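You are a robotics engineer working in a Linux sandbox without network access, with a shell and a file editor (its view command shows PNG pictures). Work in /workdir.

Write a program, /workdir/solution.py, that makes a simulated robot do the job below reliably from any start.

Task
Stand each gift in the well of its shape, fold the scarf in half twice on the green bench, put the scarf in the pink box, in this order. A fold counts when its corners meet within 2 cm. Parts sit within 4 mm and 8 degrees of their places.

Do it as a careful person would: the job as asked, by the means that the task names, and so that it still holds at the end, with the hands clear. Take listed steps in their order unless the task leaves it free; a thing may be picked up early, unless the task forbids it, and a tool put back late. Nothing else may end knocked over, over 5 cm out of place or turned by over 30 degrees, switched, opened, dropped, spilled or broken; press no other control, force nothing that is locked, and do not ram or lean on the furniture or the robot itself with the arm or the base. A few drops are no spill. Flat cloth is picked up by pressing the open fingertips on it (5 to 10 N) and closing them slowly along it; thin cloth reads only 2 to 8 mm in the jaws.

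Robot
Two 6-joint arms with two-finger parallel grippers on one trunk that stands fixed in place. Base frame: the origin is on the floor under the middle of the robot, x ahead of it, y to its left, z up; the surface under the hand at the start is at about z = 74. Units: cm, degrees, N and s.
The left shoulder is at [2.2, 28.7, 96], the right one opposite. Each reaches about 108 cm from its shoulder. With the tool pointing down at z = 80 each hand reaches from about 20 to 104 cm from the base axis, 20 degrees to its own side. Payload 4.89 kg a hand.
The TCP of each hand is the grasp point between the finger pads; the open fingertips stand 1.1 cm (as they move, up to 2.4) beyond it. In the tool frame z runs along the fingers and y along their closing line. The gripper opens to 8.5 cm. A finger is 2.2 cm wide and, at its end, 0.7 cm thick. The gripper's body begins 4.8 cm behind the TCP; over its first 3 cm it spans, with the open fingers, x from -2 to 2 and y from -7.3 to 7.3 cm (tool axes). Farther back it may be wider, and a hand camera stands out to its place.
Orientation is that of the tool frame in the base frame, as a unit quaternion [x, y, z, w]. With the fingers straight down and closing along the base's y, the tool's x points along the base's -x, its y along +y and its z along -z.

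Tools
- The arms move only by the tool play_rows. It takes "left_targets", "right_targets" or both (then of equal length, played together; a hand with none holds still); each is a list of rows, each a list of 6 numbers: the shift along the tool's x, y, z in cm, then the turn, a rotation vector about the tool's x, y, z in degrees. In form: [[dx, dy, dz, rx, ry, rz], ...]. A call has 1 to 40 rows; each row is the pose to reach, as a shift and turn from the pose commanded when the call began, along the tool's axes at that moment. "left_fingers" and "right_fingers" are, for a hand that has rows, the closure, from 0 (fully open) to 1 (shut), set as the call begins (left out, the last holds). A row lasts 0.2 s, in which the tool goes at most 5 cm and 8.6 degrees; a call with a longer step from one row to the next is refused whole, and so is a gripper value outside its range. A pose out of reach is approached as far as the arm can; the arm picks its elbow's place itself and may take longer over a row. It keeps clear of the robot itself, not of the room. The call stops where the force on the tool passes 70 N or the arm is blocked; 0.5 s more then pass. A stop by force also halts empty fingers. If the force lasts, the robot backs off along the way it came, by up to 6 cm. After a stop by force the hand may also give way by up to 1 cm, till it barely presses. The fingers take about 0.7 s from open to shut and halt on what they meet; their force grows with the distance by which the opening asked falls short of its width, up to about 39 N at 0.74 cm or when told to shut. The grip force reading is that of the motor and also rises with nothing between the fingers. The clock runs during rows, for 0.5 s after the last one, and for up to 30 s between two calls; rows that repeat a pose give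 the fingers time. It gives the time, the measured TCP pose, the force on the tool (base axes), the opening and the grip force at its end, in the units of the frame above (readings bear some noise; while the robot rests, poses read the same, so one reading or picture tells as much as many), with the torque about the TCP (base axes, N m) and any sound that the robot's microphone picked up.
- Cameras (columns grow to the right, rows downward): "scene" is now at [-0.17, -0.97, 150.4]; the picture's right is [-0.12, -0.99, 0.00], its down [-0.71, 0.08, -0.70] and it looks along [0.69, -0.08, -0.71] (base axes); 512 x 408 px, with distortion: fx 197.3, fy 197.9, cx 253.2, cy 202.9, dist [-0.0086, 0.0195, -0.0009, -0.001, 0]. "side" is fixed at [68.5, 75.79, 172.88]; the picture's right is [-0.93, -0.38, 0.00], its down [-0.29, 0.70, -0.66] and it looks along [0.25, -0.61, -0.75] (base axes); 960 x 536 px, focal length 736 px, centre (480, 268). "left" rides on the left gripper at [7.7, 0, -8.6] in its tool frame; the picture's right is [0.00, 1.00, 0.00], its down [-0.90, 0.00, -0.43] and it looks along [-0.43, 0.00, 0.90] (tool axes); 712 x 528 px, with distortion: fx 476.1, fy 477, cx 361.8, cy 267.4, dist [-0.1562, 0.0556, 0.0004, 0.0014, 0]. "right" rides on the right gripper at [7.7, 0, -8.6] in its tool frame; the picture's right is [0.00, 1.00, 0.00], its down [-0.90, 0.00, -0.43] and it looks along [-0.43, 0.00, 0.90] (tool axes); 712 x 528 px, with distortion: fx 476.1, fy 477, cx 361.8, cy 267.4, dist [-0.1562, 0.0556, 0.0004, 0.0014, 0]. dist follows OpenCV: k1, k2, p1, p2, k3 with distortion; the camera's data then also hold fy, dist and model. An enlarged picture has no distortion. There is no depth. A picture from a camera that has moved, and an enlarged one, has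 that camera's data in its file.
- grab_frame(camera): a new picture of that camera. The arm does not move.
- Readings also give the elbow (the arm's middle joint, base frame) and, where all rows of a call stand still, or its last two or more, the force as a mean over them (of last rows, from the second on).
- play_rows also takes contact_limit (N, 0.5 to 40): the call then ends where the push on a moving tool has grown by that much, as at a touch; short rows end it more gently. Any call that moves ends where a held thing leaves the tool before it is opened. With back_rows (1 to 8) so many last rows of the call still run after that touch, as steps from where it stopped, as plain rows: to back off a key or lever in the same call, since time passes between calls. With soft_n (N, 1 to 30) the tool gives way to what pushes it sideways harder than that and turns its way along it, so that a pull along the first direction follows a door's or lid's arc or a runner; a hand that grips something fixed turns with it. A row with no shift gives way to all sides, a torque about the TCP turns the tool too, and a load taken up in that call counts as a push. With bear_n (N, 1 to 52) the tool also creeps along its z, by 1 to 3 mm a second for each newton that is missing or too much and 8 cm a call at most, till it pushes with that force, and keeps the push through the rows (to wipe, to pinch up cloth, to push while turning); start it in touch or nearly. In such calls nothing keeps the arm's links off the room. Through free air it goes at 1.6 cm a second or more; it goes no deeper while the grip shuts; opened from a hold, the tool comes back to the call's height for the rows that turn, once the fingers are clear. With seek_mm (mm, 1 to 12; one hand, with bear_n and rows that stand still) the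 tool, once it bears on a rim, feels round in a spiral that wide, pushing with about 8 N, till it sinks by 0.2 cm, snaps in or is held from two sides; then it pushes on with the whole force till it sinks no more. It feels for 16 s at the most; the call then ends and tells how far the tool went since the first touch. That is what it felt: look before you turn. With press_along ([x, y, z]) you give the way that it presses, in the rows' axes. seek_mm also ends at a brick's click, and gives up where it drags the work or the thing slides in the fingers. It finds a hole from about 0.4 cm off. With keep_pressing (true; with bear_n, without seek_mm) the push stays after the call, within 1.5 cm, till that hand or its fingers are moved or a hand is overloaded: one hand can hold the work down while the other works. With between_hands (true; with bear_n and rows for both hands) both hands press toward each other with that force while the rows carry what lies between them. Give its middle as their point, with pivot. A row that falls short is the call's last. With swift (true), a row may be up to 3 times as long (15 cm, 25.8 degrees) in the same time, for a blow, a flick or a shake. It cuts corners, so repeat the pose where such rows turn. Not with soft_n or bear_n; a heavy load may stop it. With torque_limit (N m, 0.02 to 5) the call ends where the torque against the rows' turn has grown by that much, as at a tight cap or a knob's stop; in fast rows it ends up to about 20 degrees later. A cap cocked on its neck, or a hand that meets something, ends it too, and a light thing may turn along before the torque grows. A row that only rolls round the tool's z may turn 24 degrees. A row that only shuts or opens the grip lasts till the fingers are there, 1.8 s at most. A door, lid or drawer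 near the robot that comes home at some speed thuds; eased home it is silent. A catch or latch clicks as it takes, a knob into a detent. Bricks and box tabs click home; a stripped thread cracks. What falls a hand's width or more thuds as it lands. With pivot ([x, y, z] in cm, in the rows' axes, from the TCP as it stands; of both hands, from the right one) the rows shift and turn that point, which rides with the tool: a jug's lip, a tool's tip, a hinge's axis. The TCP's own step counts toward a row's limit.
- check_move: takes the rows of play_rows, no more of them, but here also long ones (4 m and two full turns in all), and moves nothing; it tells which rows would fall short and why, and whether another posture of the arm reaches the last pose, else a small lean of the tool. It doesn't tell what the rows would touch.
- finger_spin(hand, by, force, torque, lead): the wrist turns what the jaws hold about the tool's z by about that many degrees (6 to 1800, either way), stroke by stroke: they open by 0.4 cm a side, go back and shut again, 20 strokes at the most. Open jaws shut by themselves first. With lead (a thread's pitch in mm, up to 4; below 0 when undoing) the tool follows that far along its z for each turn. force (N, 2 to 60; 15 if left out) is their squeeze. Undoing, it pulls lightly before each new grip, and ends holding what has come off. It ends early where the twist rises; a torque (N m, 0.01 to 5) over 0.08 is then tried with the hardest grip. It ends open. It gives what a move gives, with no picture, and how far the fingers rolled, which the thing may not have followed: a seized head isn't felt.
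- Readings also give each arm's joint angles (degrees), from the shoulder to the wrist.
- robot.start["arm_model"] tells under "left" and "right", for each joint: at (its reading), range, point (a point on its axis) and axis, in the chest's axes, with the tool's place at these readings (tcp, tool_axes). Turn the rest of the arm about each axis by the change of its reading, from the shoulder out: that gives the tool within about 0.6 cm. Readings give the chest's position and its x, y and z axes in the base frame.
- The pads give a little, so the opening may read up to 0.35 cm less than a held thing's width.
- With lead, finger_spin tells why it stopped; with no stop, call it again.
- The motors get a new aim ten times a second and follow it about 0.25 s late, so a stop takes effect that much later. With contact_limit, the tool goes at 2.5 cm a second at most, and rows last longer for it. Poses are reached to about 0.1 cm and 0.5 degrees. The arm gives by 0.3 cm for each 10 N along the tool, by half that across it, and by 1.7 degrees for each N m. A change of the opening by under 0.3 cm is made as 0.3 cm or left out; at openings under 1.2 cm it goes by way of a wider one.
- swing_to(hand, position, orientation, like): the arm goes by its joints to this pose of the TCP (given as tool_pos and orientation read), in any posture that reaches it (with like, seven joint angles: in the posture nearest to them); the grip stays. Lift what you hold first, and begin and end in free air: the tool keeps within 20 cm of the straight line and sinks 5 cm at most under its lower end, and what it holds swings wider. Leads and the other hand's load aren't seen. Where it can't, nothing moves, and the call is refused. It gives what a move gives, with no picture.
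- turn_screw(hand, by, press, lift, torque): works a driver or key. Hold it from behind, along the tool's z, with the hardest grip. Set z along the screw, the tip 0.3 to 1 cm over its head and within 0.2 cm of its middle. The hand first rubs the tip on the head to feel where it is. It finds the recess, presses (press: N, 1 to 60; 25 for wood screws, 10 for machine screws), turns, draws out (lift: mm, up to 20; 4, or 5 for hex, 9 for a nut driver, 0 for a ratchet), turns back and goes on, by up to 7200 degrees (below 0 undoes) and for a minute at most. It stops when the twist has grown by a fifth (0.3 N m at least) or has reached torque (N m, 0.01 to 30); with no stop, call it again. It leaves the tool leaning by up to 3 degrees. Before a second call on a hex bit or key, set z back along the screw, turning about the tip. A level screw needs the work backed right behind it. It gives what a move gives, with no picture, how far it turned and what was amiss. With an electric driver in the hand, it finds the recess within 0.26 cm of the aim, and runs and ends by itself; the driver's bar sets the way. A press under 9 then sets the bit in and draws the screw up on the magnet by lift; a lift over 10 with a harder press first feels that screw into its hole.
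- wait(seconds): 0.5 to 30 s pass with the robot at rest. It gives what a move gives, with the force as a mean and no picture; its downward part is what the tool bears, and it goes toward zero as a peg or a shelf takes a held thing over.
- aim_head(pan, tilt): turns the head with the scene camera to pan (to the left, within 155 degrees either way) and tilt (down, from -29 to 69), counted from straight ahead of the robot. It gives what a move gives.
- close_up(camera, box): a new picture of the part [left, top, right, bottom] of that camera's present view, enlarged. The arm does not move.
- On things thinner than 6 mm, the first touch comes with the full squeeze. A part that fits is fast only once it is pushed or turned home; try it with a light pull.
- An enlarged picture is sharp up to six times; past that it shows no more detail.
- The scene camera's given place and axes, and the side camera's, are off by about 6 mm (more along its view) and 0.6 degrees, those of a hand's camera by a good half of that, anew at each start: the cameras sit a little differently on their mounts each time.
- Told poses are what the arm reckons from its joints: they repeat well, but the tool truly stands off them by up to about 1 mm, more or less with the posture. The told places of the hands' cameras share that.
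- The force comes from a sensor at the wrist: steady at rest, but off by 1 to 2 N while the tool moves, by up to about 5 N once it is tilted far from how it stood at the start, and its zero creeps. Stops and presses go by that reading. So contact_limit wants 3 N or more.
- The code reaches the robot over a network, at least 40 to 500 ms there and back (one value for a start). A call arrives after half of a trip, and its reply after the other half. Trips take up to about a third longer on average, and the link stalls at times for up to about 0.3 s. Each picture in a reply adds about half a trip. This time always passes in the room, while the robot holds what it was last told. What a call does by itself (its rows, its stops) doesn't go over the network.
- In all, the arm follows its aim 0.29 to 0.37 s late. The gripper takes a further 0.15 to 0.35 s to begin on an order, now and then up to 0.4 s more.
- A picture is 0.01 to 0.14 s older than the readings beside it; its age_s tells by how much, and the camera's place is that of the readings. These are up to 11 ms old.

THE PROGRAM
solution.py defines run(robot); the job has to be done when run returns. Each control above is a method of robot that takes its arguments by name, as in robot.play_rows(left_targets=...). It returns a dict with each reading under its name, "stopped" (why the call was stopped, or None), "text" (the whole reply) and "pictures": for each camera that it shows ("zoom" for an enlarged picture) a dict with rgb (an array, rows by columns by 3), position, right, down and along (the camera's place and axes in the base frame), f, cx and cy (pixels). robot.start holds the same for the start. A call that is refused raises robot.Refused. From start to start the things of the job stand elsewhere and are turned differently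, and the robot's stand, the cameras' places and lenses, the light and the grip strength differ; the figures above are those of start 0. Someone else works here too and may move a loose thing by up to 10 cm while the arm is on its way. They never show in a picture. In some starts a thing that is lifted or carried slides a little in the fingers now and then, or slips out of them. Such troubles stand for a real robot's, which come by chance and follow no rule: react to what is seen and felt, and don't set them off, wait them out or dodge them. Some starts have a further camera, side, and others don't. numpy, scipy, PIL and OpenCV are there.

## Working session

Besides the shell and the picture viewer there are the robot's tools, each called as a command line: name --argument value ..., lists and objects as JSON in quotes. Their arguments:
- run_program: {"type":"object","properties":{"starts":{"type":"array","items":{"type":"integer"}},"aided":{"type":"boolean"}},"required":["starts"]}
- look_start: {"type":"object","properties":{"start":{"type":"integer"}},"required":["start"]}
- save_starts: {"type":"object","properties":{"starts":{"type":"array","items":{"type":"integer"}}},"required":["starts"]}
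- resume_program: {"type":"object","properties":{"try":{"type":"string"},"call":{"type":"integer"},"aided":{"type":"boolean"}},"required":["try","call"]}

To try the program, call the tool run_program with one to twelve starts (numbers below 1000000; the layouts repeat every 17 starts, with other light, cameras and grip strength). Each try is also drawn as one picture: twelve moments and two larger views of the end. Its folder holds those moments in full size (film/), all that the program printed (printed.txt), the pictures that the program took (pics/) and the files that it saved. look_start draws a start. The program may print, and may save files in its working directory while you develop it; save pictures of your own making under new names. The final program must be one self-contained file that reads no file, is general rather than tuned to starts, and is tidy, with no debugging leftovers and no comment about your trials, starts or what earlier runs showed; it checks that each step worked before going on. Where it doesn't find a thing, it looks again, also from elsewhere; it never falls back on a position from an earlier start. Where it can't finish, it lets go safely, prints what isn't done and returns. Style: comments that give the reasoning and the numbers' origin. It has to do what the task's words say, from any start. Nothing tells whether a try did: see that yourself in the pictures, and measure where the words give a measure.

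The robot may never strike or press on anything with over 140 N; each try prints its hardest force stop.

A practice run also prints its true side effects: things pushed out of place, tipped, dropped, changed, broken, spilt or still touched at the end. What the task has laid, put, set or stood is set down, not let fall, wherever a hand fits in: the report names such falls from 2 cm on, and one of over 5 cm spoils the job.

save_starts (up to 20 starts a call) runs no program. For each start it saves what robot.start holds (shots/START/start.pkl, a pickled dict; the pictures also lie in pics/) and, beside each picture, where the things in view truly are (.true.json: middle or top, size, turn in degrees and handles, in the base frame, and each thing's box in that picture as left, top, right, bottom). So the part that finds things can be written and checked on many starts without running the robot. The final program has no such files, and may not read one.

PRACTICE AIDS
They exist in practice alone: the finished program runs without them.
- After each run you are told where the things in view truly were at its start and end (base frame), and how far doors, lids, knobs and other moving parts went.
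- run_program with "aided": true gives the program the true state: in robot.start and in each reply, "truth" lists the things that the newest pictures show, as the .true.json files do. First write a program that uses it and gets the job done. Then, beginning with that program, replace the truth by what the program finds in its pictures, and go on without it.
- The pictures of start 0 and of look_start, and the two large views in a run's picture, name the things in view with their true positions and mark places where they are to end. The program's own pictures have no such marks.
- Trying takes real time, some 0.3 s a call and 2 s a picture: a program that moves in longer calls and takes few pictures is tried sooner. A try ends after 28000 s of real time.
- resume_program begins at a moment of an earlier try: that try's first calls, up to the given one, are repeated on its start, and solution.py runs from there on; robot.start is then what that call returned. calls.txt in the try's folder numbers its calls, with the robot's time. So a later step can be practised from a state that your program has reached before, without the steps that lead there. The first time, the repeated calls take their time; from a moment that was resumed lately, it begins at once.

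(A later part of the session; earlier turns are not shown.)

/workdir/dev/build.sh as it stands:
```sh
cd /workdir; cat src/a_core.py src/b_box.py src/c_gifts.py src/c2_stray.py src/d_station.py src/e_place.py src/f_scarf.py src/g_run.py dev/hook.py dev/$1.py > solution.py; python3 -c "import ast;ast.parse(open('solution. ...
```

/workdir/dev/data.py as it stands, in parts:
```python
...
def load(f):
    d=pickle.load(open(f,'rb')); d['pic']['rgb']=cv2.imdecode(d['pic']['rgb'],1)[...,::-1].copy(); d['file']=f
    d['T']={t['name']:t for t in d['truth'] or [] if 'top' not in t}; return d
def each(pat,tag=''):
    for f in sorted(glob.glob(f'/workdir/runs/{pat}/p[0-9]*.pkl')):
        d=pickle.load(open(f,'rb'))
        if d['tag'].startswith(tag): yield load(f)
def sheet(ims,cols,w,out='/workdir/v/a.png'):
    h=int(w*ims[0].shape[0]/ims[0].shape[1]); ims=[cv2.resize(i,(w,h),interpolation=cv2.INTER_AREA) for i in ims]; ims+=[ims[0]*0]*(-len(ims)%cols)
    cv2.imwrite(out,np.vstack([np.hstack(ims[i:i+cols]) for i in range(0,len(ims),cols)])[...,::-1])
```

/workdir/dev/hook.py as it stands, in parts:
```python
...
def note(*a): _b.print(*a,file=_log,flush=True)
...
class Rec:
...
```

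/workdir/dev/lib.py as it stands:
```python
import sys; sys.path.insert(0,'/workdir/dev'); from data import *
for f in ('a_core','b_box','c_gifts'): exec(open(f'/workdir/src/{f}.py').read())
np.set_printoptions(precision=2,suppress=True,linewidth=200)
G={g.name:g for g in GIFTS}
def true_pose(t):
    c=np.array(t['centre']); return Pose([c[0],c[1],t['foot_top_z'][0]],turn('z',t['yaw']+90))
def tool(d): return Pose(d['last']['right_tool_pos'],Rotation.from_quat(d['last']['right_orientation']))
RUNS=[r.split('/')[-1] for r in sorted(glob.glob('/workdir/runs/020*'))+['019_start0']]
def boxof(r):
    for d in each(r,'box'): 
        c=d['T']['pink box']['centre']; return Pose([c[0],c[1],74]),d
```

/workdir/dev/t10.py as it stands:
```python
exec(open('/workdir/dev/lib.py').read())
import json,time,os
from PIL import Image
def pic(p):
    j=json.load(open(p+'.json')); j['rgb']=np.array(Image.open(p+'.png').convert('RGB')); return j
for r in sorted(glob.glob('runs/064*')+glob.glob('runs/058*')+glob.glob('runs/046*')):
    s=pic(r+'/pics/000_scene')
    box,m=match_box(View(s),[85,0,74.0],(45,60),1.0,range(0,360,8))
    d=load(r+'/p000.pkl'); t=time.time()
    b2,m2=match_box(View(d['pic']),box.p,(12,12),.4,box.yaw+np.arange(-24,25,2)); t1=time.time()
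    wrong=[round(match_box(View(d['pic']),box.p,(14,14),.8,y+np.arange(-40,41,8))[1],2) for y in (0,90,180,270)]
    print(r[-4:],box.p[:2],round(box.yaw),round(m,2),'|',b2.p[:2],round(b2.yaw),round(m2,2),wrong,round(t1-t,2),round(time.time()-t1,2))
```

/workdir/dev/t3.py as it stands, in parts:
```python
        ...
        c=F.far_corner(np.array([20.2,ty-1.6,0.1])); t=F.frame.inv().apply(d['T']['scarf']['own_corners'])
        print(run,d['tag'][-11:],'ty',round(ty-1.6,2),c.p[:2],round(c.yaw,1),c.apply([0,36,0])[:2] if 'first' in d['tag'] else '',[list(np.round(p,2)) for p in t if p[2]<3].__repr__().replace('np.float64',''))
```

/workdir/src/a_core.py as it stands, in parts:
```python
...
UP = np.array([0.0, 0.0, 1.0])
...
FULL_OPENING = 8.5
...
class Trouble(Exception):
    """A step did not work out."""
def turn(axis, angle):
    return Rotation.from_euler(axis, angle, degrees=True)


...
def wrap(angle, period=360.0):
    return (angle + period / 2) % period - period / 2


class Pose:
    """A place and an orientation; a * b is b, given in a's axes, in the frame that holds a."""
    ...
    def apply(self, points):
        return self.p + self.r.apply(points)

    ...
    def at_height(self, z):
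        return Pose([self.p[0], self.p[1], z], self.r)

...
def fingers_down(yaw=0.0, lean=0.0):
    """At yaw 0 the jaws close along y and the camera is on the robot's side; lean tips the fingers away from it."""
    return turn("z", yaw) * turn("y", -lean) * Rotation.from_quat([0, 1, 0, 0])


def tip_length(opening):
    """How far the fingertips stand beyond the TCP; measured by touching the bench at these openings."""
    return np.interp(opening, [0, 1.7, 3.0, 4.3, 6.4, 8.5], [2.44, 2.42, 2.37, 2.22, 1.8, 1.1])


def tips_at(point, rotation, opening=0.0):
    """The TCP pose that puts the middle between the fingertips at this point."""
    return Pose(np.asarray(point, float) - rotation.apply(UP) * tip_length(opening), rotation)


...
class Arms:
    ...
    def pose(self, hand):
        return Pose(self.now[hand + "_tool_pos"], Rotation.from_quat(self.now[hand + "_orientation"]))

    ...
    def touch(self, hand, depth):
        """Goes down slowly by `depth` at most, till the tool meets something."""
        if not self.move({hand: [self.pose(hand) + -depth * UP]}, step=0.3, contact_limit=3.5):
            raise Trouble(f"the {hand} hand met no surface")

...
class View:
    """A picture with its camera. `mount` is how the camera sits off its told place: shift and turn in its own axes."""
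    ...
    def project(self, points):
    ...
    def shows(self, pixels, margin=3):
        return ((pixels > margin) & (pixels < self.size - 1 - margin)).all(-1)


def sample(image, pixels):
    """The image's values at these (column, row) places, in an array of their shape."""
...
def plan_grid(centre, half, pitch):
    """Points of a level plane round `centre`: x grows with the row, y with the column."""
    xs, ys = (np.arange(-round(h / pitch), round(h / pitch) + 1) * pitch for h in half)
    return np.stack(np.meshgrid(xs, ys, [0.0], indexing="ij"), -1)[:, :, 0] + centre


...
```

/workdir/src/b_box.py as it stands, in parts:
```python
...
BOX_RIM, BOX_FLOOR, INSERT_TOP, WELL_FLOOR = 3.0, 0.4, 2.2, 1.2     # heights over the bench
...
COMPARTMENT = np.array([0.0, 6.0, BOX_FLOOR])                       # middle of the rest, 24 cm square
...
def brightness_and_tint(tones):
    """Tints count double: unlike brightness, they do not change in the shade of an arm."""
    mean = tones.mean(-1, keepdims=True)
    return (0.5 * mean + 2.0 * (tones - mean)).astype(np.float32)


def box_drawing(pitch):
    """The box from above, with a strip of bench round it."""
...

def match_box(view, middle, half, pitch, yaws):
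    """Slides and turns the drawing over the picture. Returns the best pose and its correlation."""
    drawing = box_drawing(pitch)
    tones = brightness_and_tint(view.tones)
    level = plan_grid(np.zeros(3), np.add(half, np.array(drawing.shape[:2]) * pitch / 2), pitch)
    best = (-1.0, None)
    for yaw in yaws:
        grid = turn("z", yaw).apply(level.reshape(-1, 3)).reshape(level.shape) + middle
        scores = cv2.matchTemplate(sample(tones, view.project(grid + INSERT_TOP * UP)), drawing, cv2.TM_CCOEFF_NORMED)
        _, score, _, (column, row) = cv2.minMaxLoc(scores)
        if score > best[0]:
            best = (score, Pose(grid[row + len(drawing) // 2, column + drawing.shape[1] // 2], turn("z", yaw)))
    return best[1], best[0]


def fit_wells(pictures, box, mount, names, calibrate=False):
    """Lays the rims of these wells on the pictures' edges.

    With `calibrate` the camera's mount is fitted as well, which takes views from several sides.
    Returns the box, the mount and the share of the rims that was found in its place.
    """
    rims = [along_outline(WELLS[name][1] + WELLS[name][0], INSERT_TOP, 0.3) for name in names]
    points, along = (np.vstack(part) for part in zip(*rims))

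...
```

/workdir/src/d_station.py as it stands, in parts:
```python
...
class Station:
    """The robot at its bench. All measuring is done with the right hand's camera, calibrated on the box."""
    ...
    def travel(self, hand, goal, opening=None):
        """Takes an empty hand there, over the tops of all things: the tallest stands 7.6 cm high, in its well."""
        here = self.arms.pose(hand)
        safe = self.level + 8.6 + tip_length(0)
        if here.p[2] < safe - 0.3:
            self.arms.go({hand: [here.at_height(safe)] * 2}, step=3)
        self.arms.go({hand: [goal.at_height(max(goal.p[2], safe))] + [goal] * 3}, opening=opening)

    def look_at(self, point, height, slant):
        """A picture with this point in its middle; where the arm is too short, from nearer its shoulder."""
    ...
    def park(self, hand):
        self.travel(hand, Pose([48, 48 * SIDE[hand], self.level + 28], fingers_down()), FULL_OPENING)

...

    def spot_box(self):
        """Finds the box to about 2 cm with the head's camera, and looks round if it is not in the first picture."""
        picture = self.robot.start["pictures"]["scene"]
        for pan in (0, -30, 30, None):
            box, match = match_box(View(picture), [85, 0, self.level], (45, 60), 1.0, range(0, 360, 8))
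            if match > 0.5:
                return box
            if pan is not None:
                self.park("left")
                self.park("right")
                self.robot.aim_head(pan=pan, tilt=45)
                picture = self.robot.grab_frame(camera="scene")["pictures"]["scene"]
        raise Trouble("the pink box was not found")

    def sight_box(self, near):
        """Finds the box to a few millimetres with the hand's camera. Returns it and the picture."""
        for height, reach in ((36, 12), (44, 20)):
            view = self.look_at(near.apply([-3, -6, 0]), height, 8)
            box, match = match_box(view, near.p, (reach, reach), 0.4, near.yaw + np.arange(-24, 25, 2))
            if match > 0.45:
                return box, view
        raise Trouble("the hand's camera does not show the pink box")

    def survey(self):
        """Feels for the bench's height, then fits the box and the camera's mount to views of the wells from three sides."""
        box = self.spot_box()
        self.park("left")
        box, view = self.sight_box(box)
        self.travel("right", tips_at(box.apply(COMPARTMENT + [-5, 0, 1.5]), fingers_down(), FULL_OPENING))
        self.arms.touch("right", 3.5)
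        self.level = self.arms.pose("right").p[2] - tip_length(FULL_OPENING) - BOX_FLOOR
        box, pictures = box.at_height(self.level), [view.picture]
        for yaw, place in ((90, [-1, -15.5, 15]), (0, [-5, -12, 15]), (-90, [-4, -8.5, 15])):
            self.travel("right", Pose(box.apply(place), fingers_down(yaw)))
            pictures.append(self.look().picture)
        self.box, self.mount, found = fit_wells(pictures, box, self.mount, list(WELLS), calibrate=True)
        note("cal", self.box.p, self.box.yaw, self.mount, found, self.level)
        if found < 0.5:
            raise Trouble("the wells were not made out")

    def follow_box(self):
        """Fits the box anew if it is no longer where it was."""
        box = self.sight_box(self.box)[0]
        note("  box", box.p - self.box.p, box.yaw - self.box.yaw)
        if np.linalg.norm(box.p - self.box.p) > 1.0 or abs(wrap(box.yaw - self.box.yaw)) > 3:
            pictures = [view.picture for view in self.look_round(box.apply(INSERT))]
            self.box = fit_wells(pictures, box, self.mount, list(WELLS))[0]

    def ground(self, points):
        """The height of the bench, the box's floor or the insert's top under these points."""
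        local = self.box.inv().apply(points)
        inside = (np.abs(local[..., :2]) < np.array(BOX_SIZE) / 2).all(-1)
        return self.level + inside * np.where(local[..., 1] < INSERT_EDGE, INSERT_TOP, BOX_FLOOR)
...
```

```bash
cd /workdir && python3 - <<'E'
p='src/b_box.py'; s=open(p).read()
old=s[s.index("def match_box"):s.index("def fit_wells")]
new='''def match_box(view, middle, half, pitch, yaws, last_row=np.inf):
    """Slides and turns the drawing over the picture, down to `last_row`. Returns the best pose and its correlation."""
    drawing = box_drawing(pitch)
    tones = brightness_and_tint(view.tones)
    level = plan_grid(np.zeros(3), np.add(half, np.array(drawing.shape[:2]) * pitch / 2), pitch)
    best = (-1.0, None)
    for yaw in yaws:
        grid = turn("z", yaw).apply(level.reshape(-1, 3)).reshape(level.shape) + middle
        pixels = view.project(grid + INSERT_TOP * UP)
        plan, shown = sample(tones, pixels), view.shows(pixels) & (pixels[..., 1] < last_row)
        plan[~shown] = plan[shown].mean(0)          # so what is hidden speaks neither for a pose nor against it
        _, score, _, (column, row) = cv2.minMaxLoc(cv2.matchTemplate(plan, drawing, cv2.TM_CCOEFF_NORMED))
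        if score > best[0]:
            best = (score, Pose(grid[row + len(drawing) // 2, column + drawing.shape[1] // 2], turn("z", yaw)))
    return best[1], best[0]


'''
open(p,'w').write(s.replace(old,new))
E
sed -i 's/np.arange(-24,25,2))/np.arange(-24,25,2),340)/; s/np.arange(-40,41,8))/np.arange(-40,41,8),340)/' dev/t10.py; cat >> dev/t10.py <<'E'
    for d in each(r[5:],'sight_box follow'):
        b=Pose(d['box'][0],turn('z',d['box'][1])); b3,m3=match_box(View(d['pic'],d['mount']),b.p,(12,12),.4,b.yaw+np.arange(-24,25,2),340); print('        follow',b3.p-b.p,round(b3.yaw-b.yaw),round(m3,2))
E
python3 dev/t10.py
```

```text
1735 [ 85. -19.] 0 0.84 | [ 84.2 -18.6] 0 0.56 [0.56, 0.44, 0.46, 0.33] 0.16 0.15
        follow [0. 0. 0.] 0 0.55
        follow [0. 0. 0.] 0 0.46
1760 [ 82. -29.] 0 0.82 | [ 84.4 -28.6] 0 0.46 [0.44, 0.36, 0.35, 0.3] 0.17 0.15
        follow [0.4 0.  0. ] 0 0.45
1771 [ 88. -34.] 0 0.84 | [ 89.2 -33.6] 0 0.5 [0.52, 0.4, 0.41, 0.3] 0.15 0.15
        follow [0. 0. 0.] 0 0.54
        follow [0. 0. 0.] 0 0.45
1773 [ 84. -19.] 0 0.81 | [ 83.6 -17.8] 0 0.53 [0.52, 0.41, 0.41, 0.31] 0.16 0.14
        follow [0. 0. 0.] 0 0.55
1780 [ 85. -18.] 0 0.84 | [ 84.2 -18.4] 0 0.56 [0.56, 0.44, 0.44, 0.33] 0.17 0.16
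        follow [0. 0. 0.] 0 0.45
1783 [ 83. -38.] 0 0.85 | [ 84.2 -38.8] 0 0.52 [0.54, 0.43, 0.43, 0.34] 0.17 0.15
        follow [0. 0. 0.] 0 0.46
2040 [ 85. -19.] 0 0.85 | [ 84.2 -19. ] 0 0.57 [0.55, 0.43, 0.44, 0.34] 0.16 0.17
        follow [0. 0. 0.] 0 0.46
2042 [ 84. -40.] 0 0.84 | [ 84.  -38.8] 0 0.54 [0.51, 0.4, 0.4, 0.31] 0.16 0.16
        follow [0.4 0.  0. ] 0 0.46
2044 [ 85. -28.] 0 0.77 | [ 83.8 -28.4] 0 0.58 [0.53, 0.44, 0.44, 0.32] 0.16 0.16
        follow [0. 0. 0.] 0 0.46
2046 [ 90. -24.] 0 0.82 | [ 89.2 -23.2] 0 0.57 [0.56, 0.44, 0.44, 0.35] 0.16 0.15
        follow [ 0.4 -0.   0. ] 0 0.56
        follow [ 0.4 -0.   0. ] 0 0.47
2047 [ 87. -23.] 0 0.83 | [ 83.8 -23.8] 0 0.61 [0.6, 0.47, 0.47, 0.38] 0.15 0.16
        follow [0. 0. 0.] 0 0.46
2048 [ 87. -38.] 0 0.56 | [ 83.4 -38. ] 0 0.59 [0.58, 0.45, 0.46, 0.36] 0.16 0.16
        follow [0. 0. 0.] 0 0.51
        follow [0. 0. 0.] 0 0.46
2050 [ 85. -23.] 0 0.81 | [ 83.8 -24.2] 0 0.57 [0.54, 0.43, 0.45, 0.33] 0.15 0.16
        follow [0. 0. 0.] 0 0.47
2051 [ 78.39 -11.24] -88 0.56 | [ 78.37 -11.64] -92 0.19 [0.33, 0.27, 0.26, 0.21] 0.15 0.15
2053 [ 84. -34.] 0 0.84 | [ 84.4 -34. ] 0 0.51 [0.53, 0.41, 0.41, 0.31] 0.16 0.17
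        follow [0. 0. 0.] 0 0.48
        follow [0. 0. 0.] 0 0.46
2054 [ 83. -33.] 0 0.8 | [ 84.6 -33. ] 0 0.52 [0.49, 0.39, 0.4, 0.31] 0.16 0.17
        follow [0. 0. 0.] 0 0.46
2056 [ 84. -39.] 0 0.84 | [ 84.  -38.2] 0 0.54 [0.52, 0.41, 0.41, 0.3] 0.16 0.16
        follow [0. 0. 0.] 0 0.56
        follow [0. 0. 0.] 0 0.55
        follow [0. 0. 0.] 0 0.47
```

```bash
cd /workdir && python3 - <<'E'
exec(open('/workdir/dev/lib.py').read())
ims=[load('runs/064_start2047/p000.pkl')['pic']['rgb'],load('runs/046_start1760/p000.pkl')['pic']['rgb']]
for d in each('064_start2047','sight_box follow'): ims.append(d['pic']['rgb'])
for r in ('064_start2047','064_start2042','064_start2046','058_start1771','064_start2054'):
    d=[d for d in each(r,'measure')][-1]; b=Pose(d['box'][0],turn('z',d['box'][1]))
    v=View(d['pic'],d['mount'])
    print([round(match_box(v,b.p,(12,12),.8,y+np.arange(-40,41,8),340)[1],2) for y in (0,90,180,270)],v.origin-b.p)
ims.append(d['pic']['rgb'])
sheet(ims,2,600)
E
```

```text
[0.44, 0.31, 0.31, 0.29] [-15.04   0.81  46.62]
[0.4, 0.29, 0.29, 0.27] [-15.27   1.19  46.1 ]
[0.43, 0.32, 0.32, 0.29] [-15.53   0.91  46.51]
[0.42, 0.31, 0.3, 0.29] [-15.58   1.16  45.99]
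[0.43, 0.31, 0.31, 0.28] [-15.65   0.96  46.48]
```

View /workdir/v/a.png

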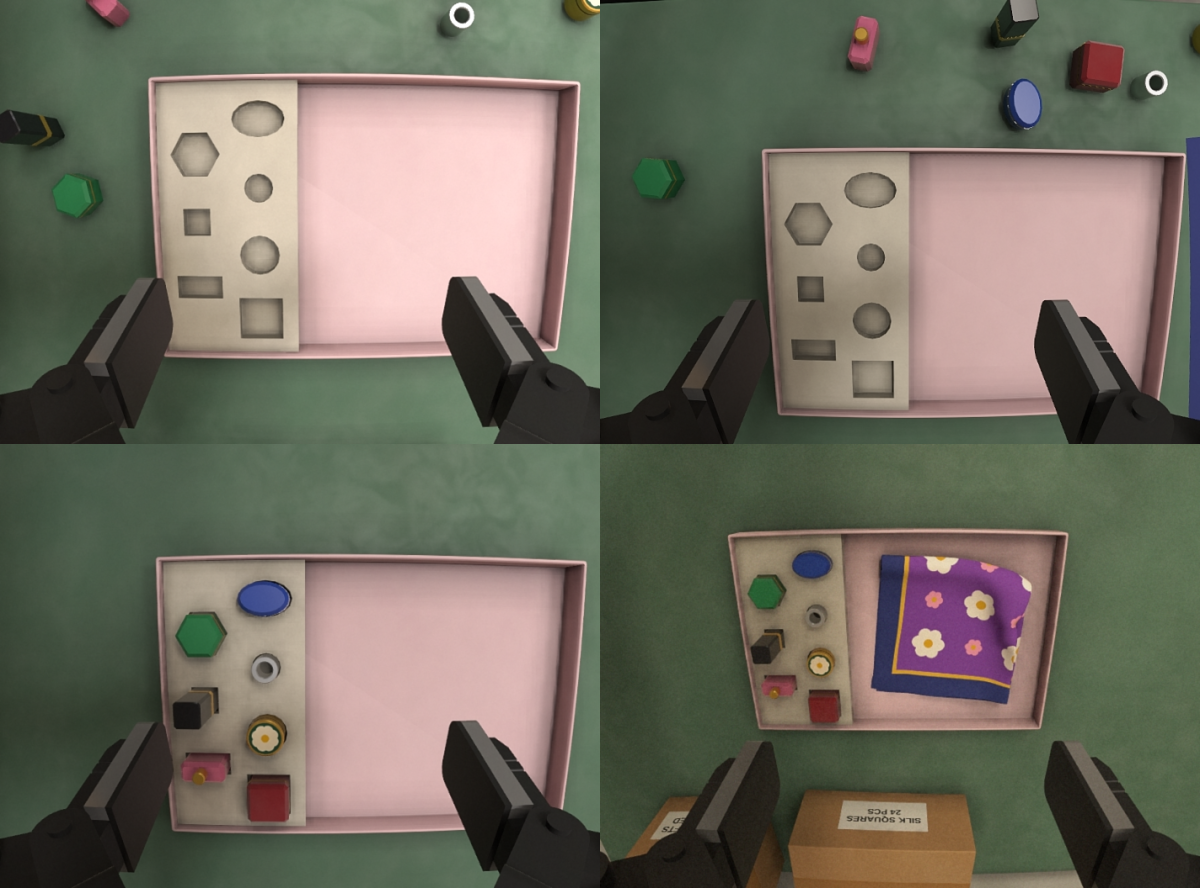

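```bash
cd /workdir && python3 - <<'E'
p='src/b_box.py'; s=open(p).read()
s=s.replace('''def match_box(view, middle, half, pitch, yaws, last_row=np.inf):
    """Slides and turns the drawing over the picture, down to `last_row`. Returns''','''def match_box(view, middle, half, pitch, yaws):
    """Slides and turns the drawing over the picture. Returns''')
old=s[s.index("        pixels = view.project(grid + INSERT_TOP * UP)\n"):s.index("        if score > best[0]:")]
s=s.replace(old,'''        scores = cv2.matchTemplate(sample(tones, view.project(grid + INSERT_TOP * UP)), drawing, cv2.TM_CCOEFF_NORMED)
        _, score, _, (column, row) = cv2.minMaxLoc(scores)
''')
open(p,'w').write(s)
p='src/d_station.py'; s=open(p).read()
old=s[s.index("    def spot_box(self):"):s.index("        for yaw, place in ((90, [-1")]
new='''    def sight_box(self, near):
        """Finds the box to a few millimetres with the hand's camera. Returns it and how well it matches."""
        for _ in range(2):          # once more if it is well off the picture's middle
            view = self.look_at(near.p + [5, 0, 0], 46, 24)         # from here the fingers hide none of it
            box, match = match_box(view, near.p, (14, 14), 0.4, near.yaw + np.arange(-24, 25, 2))
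            note("  sight", box.p, round(box.yaw), round(match, 2), [round(match_box(view, near.p, (14, 14), 0.8, near.yaw + y + np.arange(-40, 41, 8))[1], 2) for y in (90, 180, 270)])
            if np.linalg.norm(box.p - near.p) < 5:
                break
            near = box
        return box, match

    def find_box(self):
        """Spots the box with the head's camera and confirms it with the hand's; else looks round, the hands parked."""
        picture = self.robot.start["pictures"]["scene"]
        self.park("left")
        for pan in (-10, -35, 15, None):
            box, match = match_box(View(picture), [85, 0, self.level], (45, 60), 1.0, range(0, 360, 8))
            note("  spot", box.p, round(box.yaw), round(match, 2))
            if match > 0.5:         # in full view it gets 0.8 or more; half hidden it may be mistaken by a quarter turn
                with contextlib.suppress(Trouble):
                    box, match = self.sight_box(box)
                    if match > 0.7:
                        return box
            if pan is not None:
                self.park("right")
                self.robot.aim_head(pan=pan, tilt=45)
                picture = self.robot.grab_frame(camera="scene")["pictures"]["scene"]
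        raise Trouble("the pink box was not found")

    def survey(self):
        """Feels for the bench's height, then fits the box and the camera's mount to views of the wells from four places."""
        box = self.find_box()
        pictures = [self.look_at(box.apply([-3, -6, 0]), 36, 8).picture]
        self.travel("right", tips_at(box.apply(COMPARTMENT + [-5, 0, 1.5]), fingers_down(), FULL_OPENING))
        self.arms.touch("right", 3.5)
        self.level = self.arms.pose("right").p[2] - tip_length(FULL_OPENING) - BOX_FLOOR
        box = box.at_height(self.level)
'''
s=s.replace(old,new)
old=s[s.index("        box = self.sight_box(self.box)[0]"):s.index("            pictures = [view.picture for view")]
new='''        box, match = self.sight_box(self.box)
        if match > 0.6 and (np.linalg.norm(box.p - self.box.p) > 1.0 or abs(wrap(box.yaw - self.box.yaw)) > 3):
'''
s=s.replace(old,new)
open(p,'w').write(s)
E
cat > dev/g14.py <<'E'
def run(robot):
    R=Rec(robot); S=Station(R); R.job=S
    S.survey()
    S.park('right'); R.aim_head(pan=-10,tilt=45); p=R.grab_frame(camera='scene')['pictures']['scene']
    b,m=match_box(View(p), [85, 0, S.level], (45, 60), 1.0, range(0, 360, 8)); note('parked',b.p,b.yaw,round(m,2))
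E
sh dev/build.sh g14; sed -n '/^edge/,$p' runs/064_start2042/log.txt | sed 's/np.float64//g; s/array//g' | sed -n '/FOLD 1/,/FOLD 2/p' | cut -c1-170;  sed -n '/^edge/,$p' runs/064_start2044/log.txt | sed 's/np.float64//g; s/array//g' | sed -n '/FOLD 1/,/FOLD 2/p' | cut -c1-170
```

```text
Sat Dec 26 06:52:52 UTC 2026
FOLD 1 354.8 244
  slid None [([1.3, 2.9, 6.9], ([ 0.16,  0.08, -0.07])), ([2.8, -2.7, 7.3], ([ 0.14, -0.07, -0.04]))]
  piece [15.37 22.37] 0.0 36.3 18.0 near [-2.77 30.92] [-2.62 13.38] views 3
     true [[33.4, 13.8, 0.1], [-2.2, 13.4, -0.5], [-2.3, 13.3, -0.6], [33.3, 13.3, 0.0]] d [35.6, 35.7, 0.5, 0.2, 35.5, 35.6] top 0.8
     under [[33.4, 13.8, 0.1], [-2.3, 13.4, 0.0], [-2.3, 13.3, -0.4], [33.3, 13.3, 0.0]] d [35.7, 35.7, 0.5, 0.4, 35.6, 35.6] top 0.8
     lifted [[33.4, 13.8, 0.1], [-2.3, 13.5, 0.5], [-2.4, 13.4, 0.5], [33.3, 13.3, 0.0]] d [35.7, 35.8, 0.5, 0.1, 35.6, 35.7] top 1.1
  hem [(0.17, [-1.7, 0.1, -2.0], ([-0.04,  0.08, -0.01])), (0.17, [1.8, -0.8, 1.2], ([0.12, 0.03, 0.05]))]
     gripped [[33.2, 13.7, 0.1], [-2.1, 13.5, 1.1], [-2.2, 13.4, 1.1], [33.1, 13.2, 0.0]] d [35.3, 35.4, 0.5, 0.1, 35.2, 35.3] top 1.3
  far corner [20.31 13.38  0.1 ] [18.9  13.38  0.1 ] -6.1155035662854065 11.60652173913047
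     top [[19.4, 12.3, 0.1], [4.1, 13.5, 14.5], [4.0, 13.4, 14.8], [18.7, 11.7, 0.0]] d [21.0, 21.3, 0.9, 0.3, 20.7, 20.9] top 14.8
     over [[19.9, 12.6, 0.1], [16.4, 12.0, 4.1], [16.4, 11.9, 4.4], [18.8, 11.7, 0.0]] d [5.3, 5.6, 1.4, 0.3, 4.8, 5.0] top 4.5
  piece [11.57 21.27] -4.1 17.75 18.07 near [ 3.89 30.64] [ 2.18 12.94] views 1
     true [[19.9, 12.6, 0.1], [18.7, 11.7, 0.1], [18.9, 11.7, 0.1], [18.8, 11.7, 0.0]] d [1.5, 1.3, 1.4, 0.2, 0.1, 0.1] top 3.5
FOLD 2 432.2 285
FOLD 1 433.7 251
  slid None [([1.7, 2.2, 6.8], ([0.18, 0.12, 0.  ])), ([2.0, -2.4, 6.8], ([ 0.13, -0.09, -0.04]))]
  piece [15.4  22.45] 0.8 36.48 18.06 near [-2.95 30.89] [-2.59 13.35] views 3
     true [[33.4, 14.1, 0.1], [-2.2, 13.3, -0.2], [-2.3, 13.2, -0.5], [33.4, 13.7, -0.0]] d [35.6, 35.7, 0.4, 0.3, 35.6, 35.7] top 0.9
  slid None [([-2.9, 1.6, 8.1], ([-0.04,  0.02, -0.07])), ([-2.9, -1.3, 6.4], ([-0.07, -0.01, -0.06]))]
  piece [15.75 22.53] 0.0 36.15 18.0 near [-2.32 31.22] [-2.18 13.83] views 2
     true [[33.5, 13.9, 0.1], [-2.0, 13.6, -0.1], [-2.2, 13.5, -0.4], [33.5, 13.5, -0.0]] d [35.5, 35.7, 0.4, 0.4, 35.5, 35.7] top 0.9
     under [[33.5, 13.9, 0.1], [-2.0, 13.6, -0.1], [-2.2, 13.5, -0.4], [33.5, 13.5, -0.0]] d [35.5, 35.7, 0.4, 0.4, 35.5, 35.7] top 0.8
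     lifted [[33.5, 13.9, 0.1], [-2.1, 13.6, 0.4], [-2.2, 13.5, 0.4], [33.5, 13.5, -0.0]] d [35.6, 35.7, 0.4, 0.1, 35.6, 35.7] top 1.2
  hem [(0.16, [1.1, 0.7, 1.5], ([-0.01, -0.01,  0.  ])), (0.16, [1.5, -0.5, 5.2], ([ 0.09, -0.02,  0.15]))]
     gripped [[33.2, 13.7, 0.1], [-1.8, 13.7, 1.3], [-2.0, 13.6, 1.3], [33.1, 13.3, -0.0]] d [35.0, 35.2, 0.4, 0.2, 34.9, 35.1] top 1.4
  far corner [20.31 13.83  0.1 ] [18.74 13.83  0.1 ] -5.927504192390174 11.75000000000003
     top [[19.1, 12.6, 0.1], [4.0, 13.8, 14.5], [3.9, 13.7, 14.7], [18.4, 11.9, -0.0]] d [20.9, 21.1, 1.0, 0.2, 20.5, 20.7] top 14.9
     over [[19.6, 12.7, 0.1], [16.1, 11.9, 4.3], [16.1, 11.8, 4.6], [18.5, 11.8, -0.0]] d [5.5, 5.8, 1.4, 0.3, 4.9, 5.2] top 4.7
  piece [11.84 21.36] -4.6 18.09 18.14 near [ 3.83 29.92] [ 2.16 13.11] views 1
     true [[19.6, 12.7, 0.1], [19.0, 11.6, 0.1], [19.1, 11.7, 0.1], [18.5, 11.8, -0.0]] d [1.3, 1.1, 1.4, 0.1, 0.5, 0.6] top 3.4
FOLD 2 555.5 308
```

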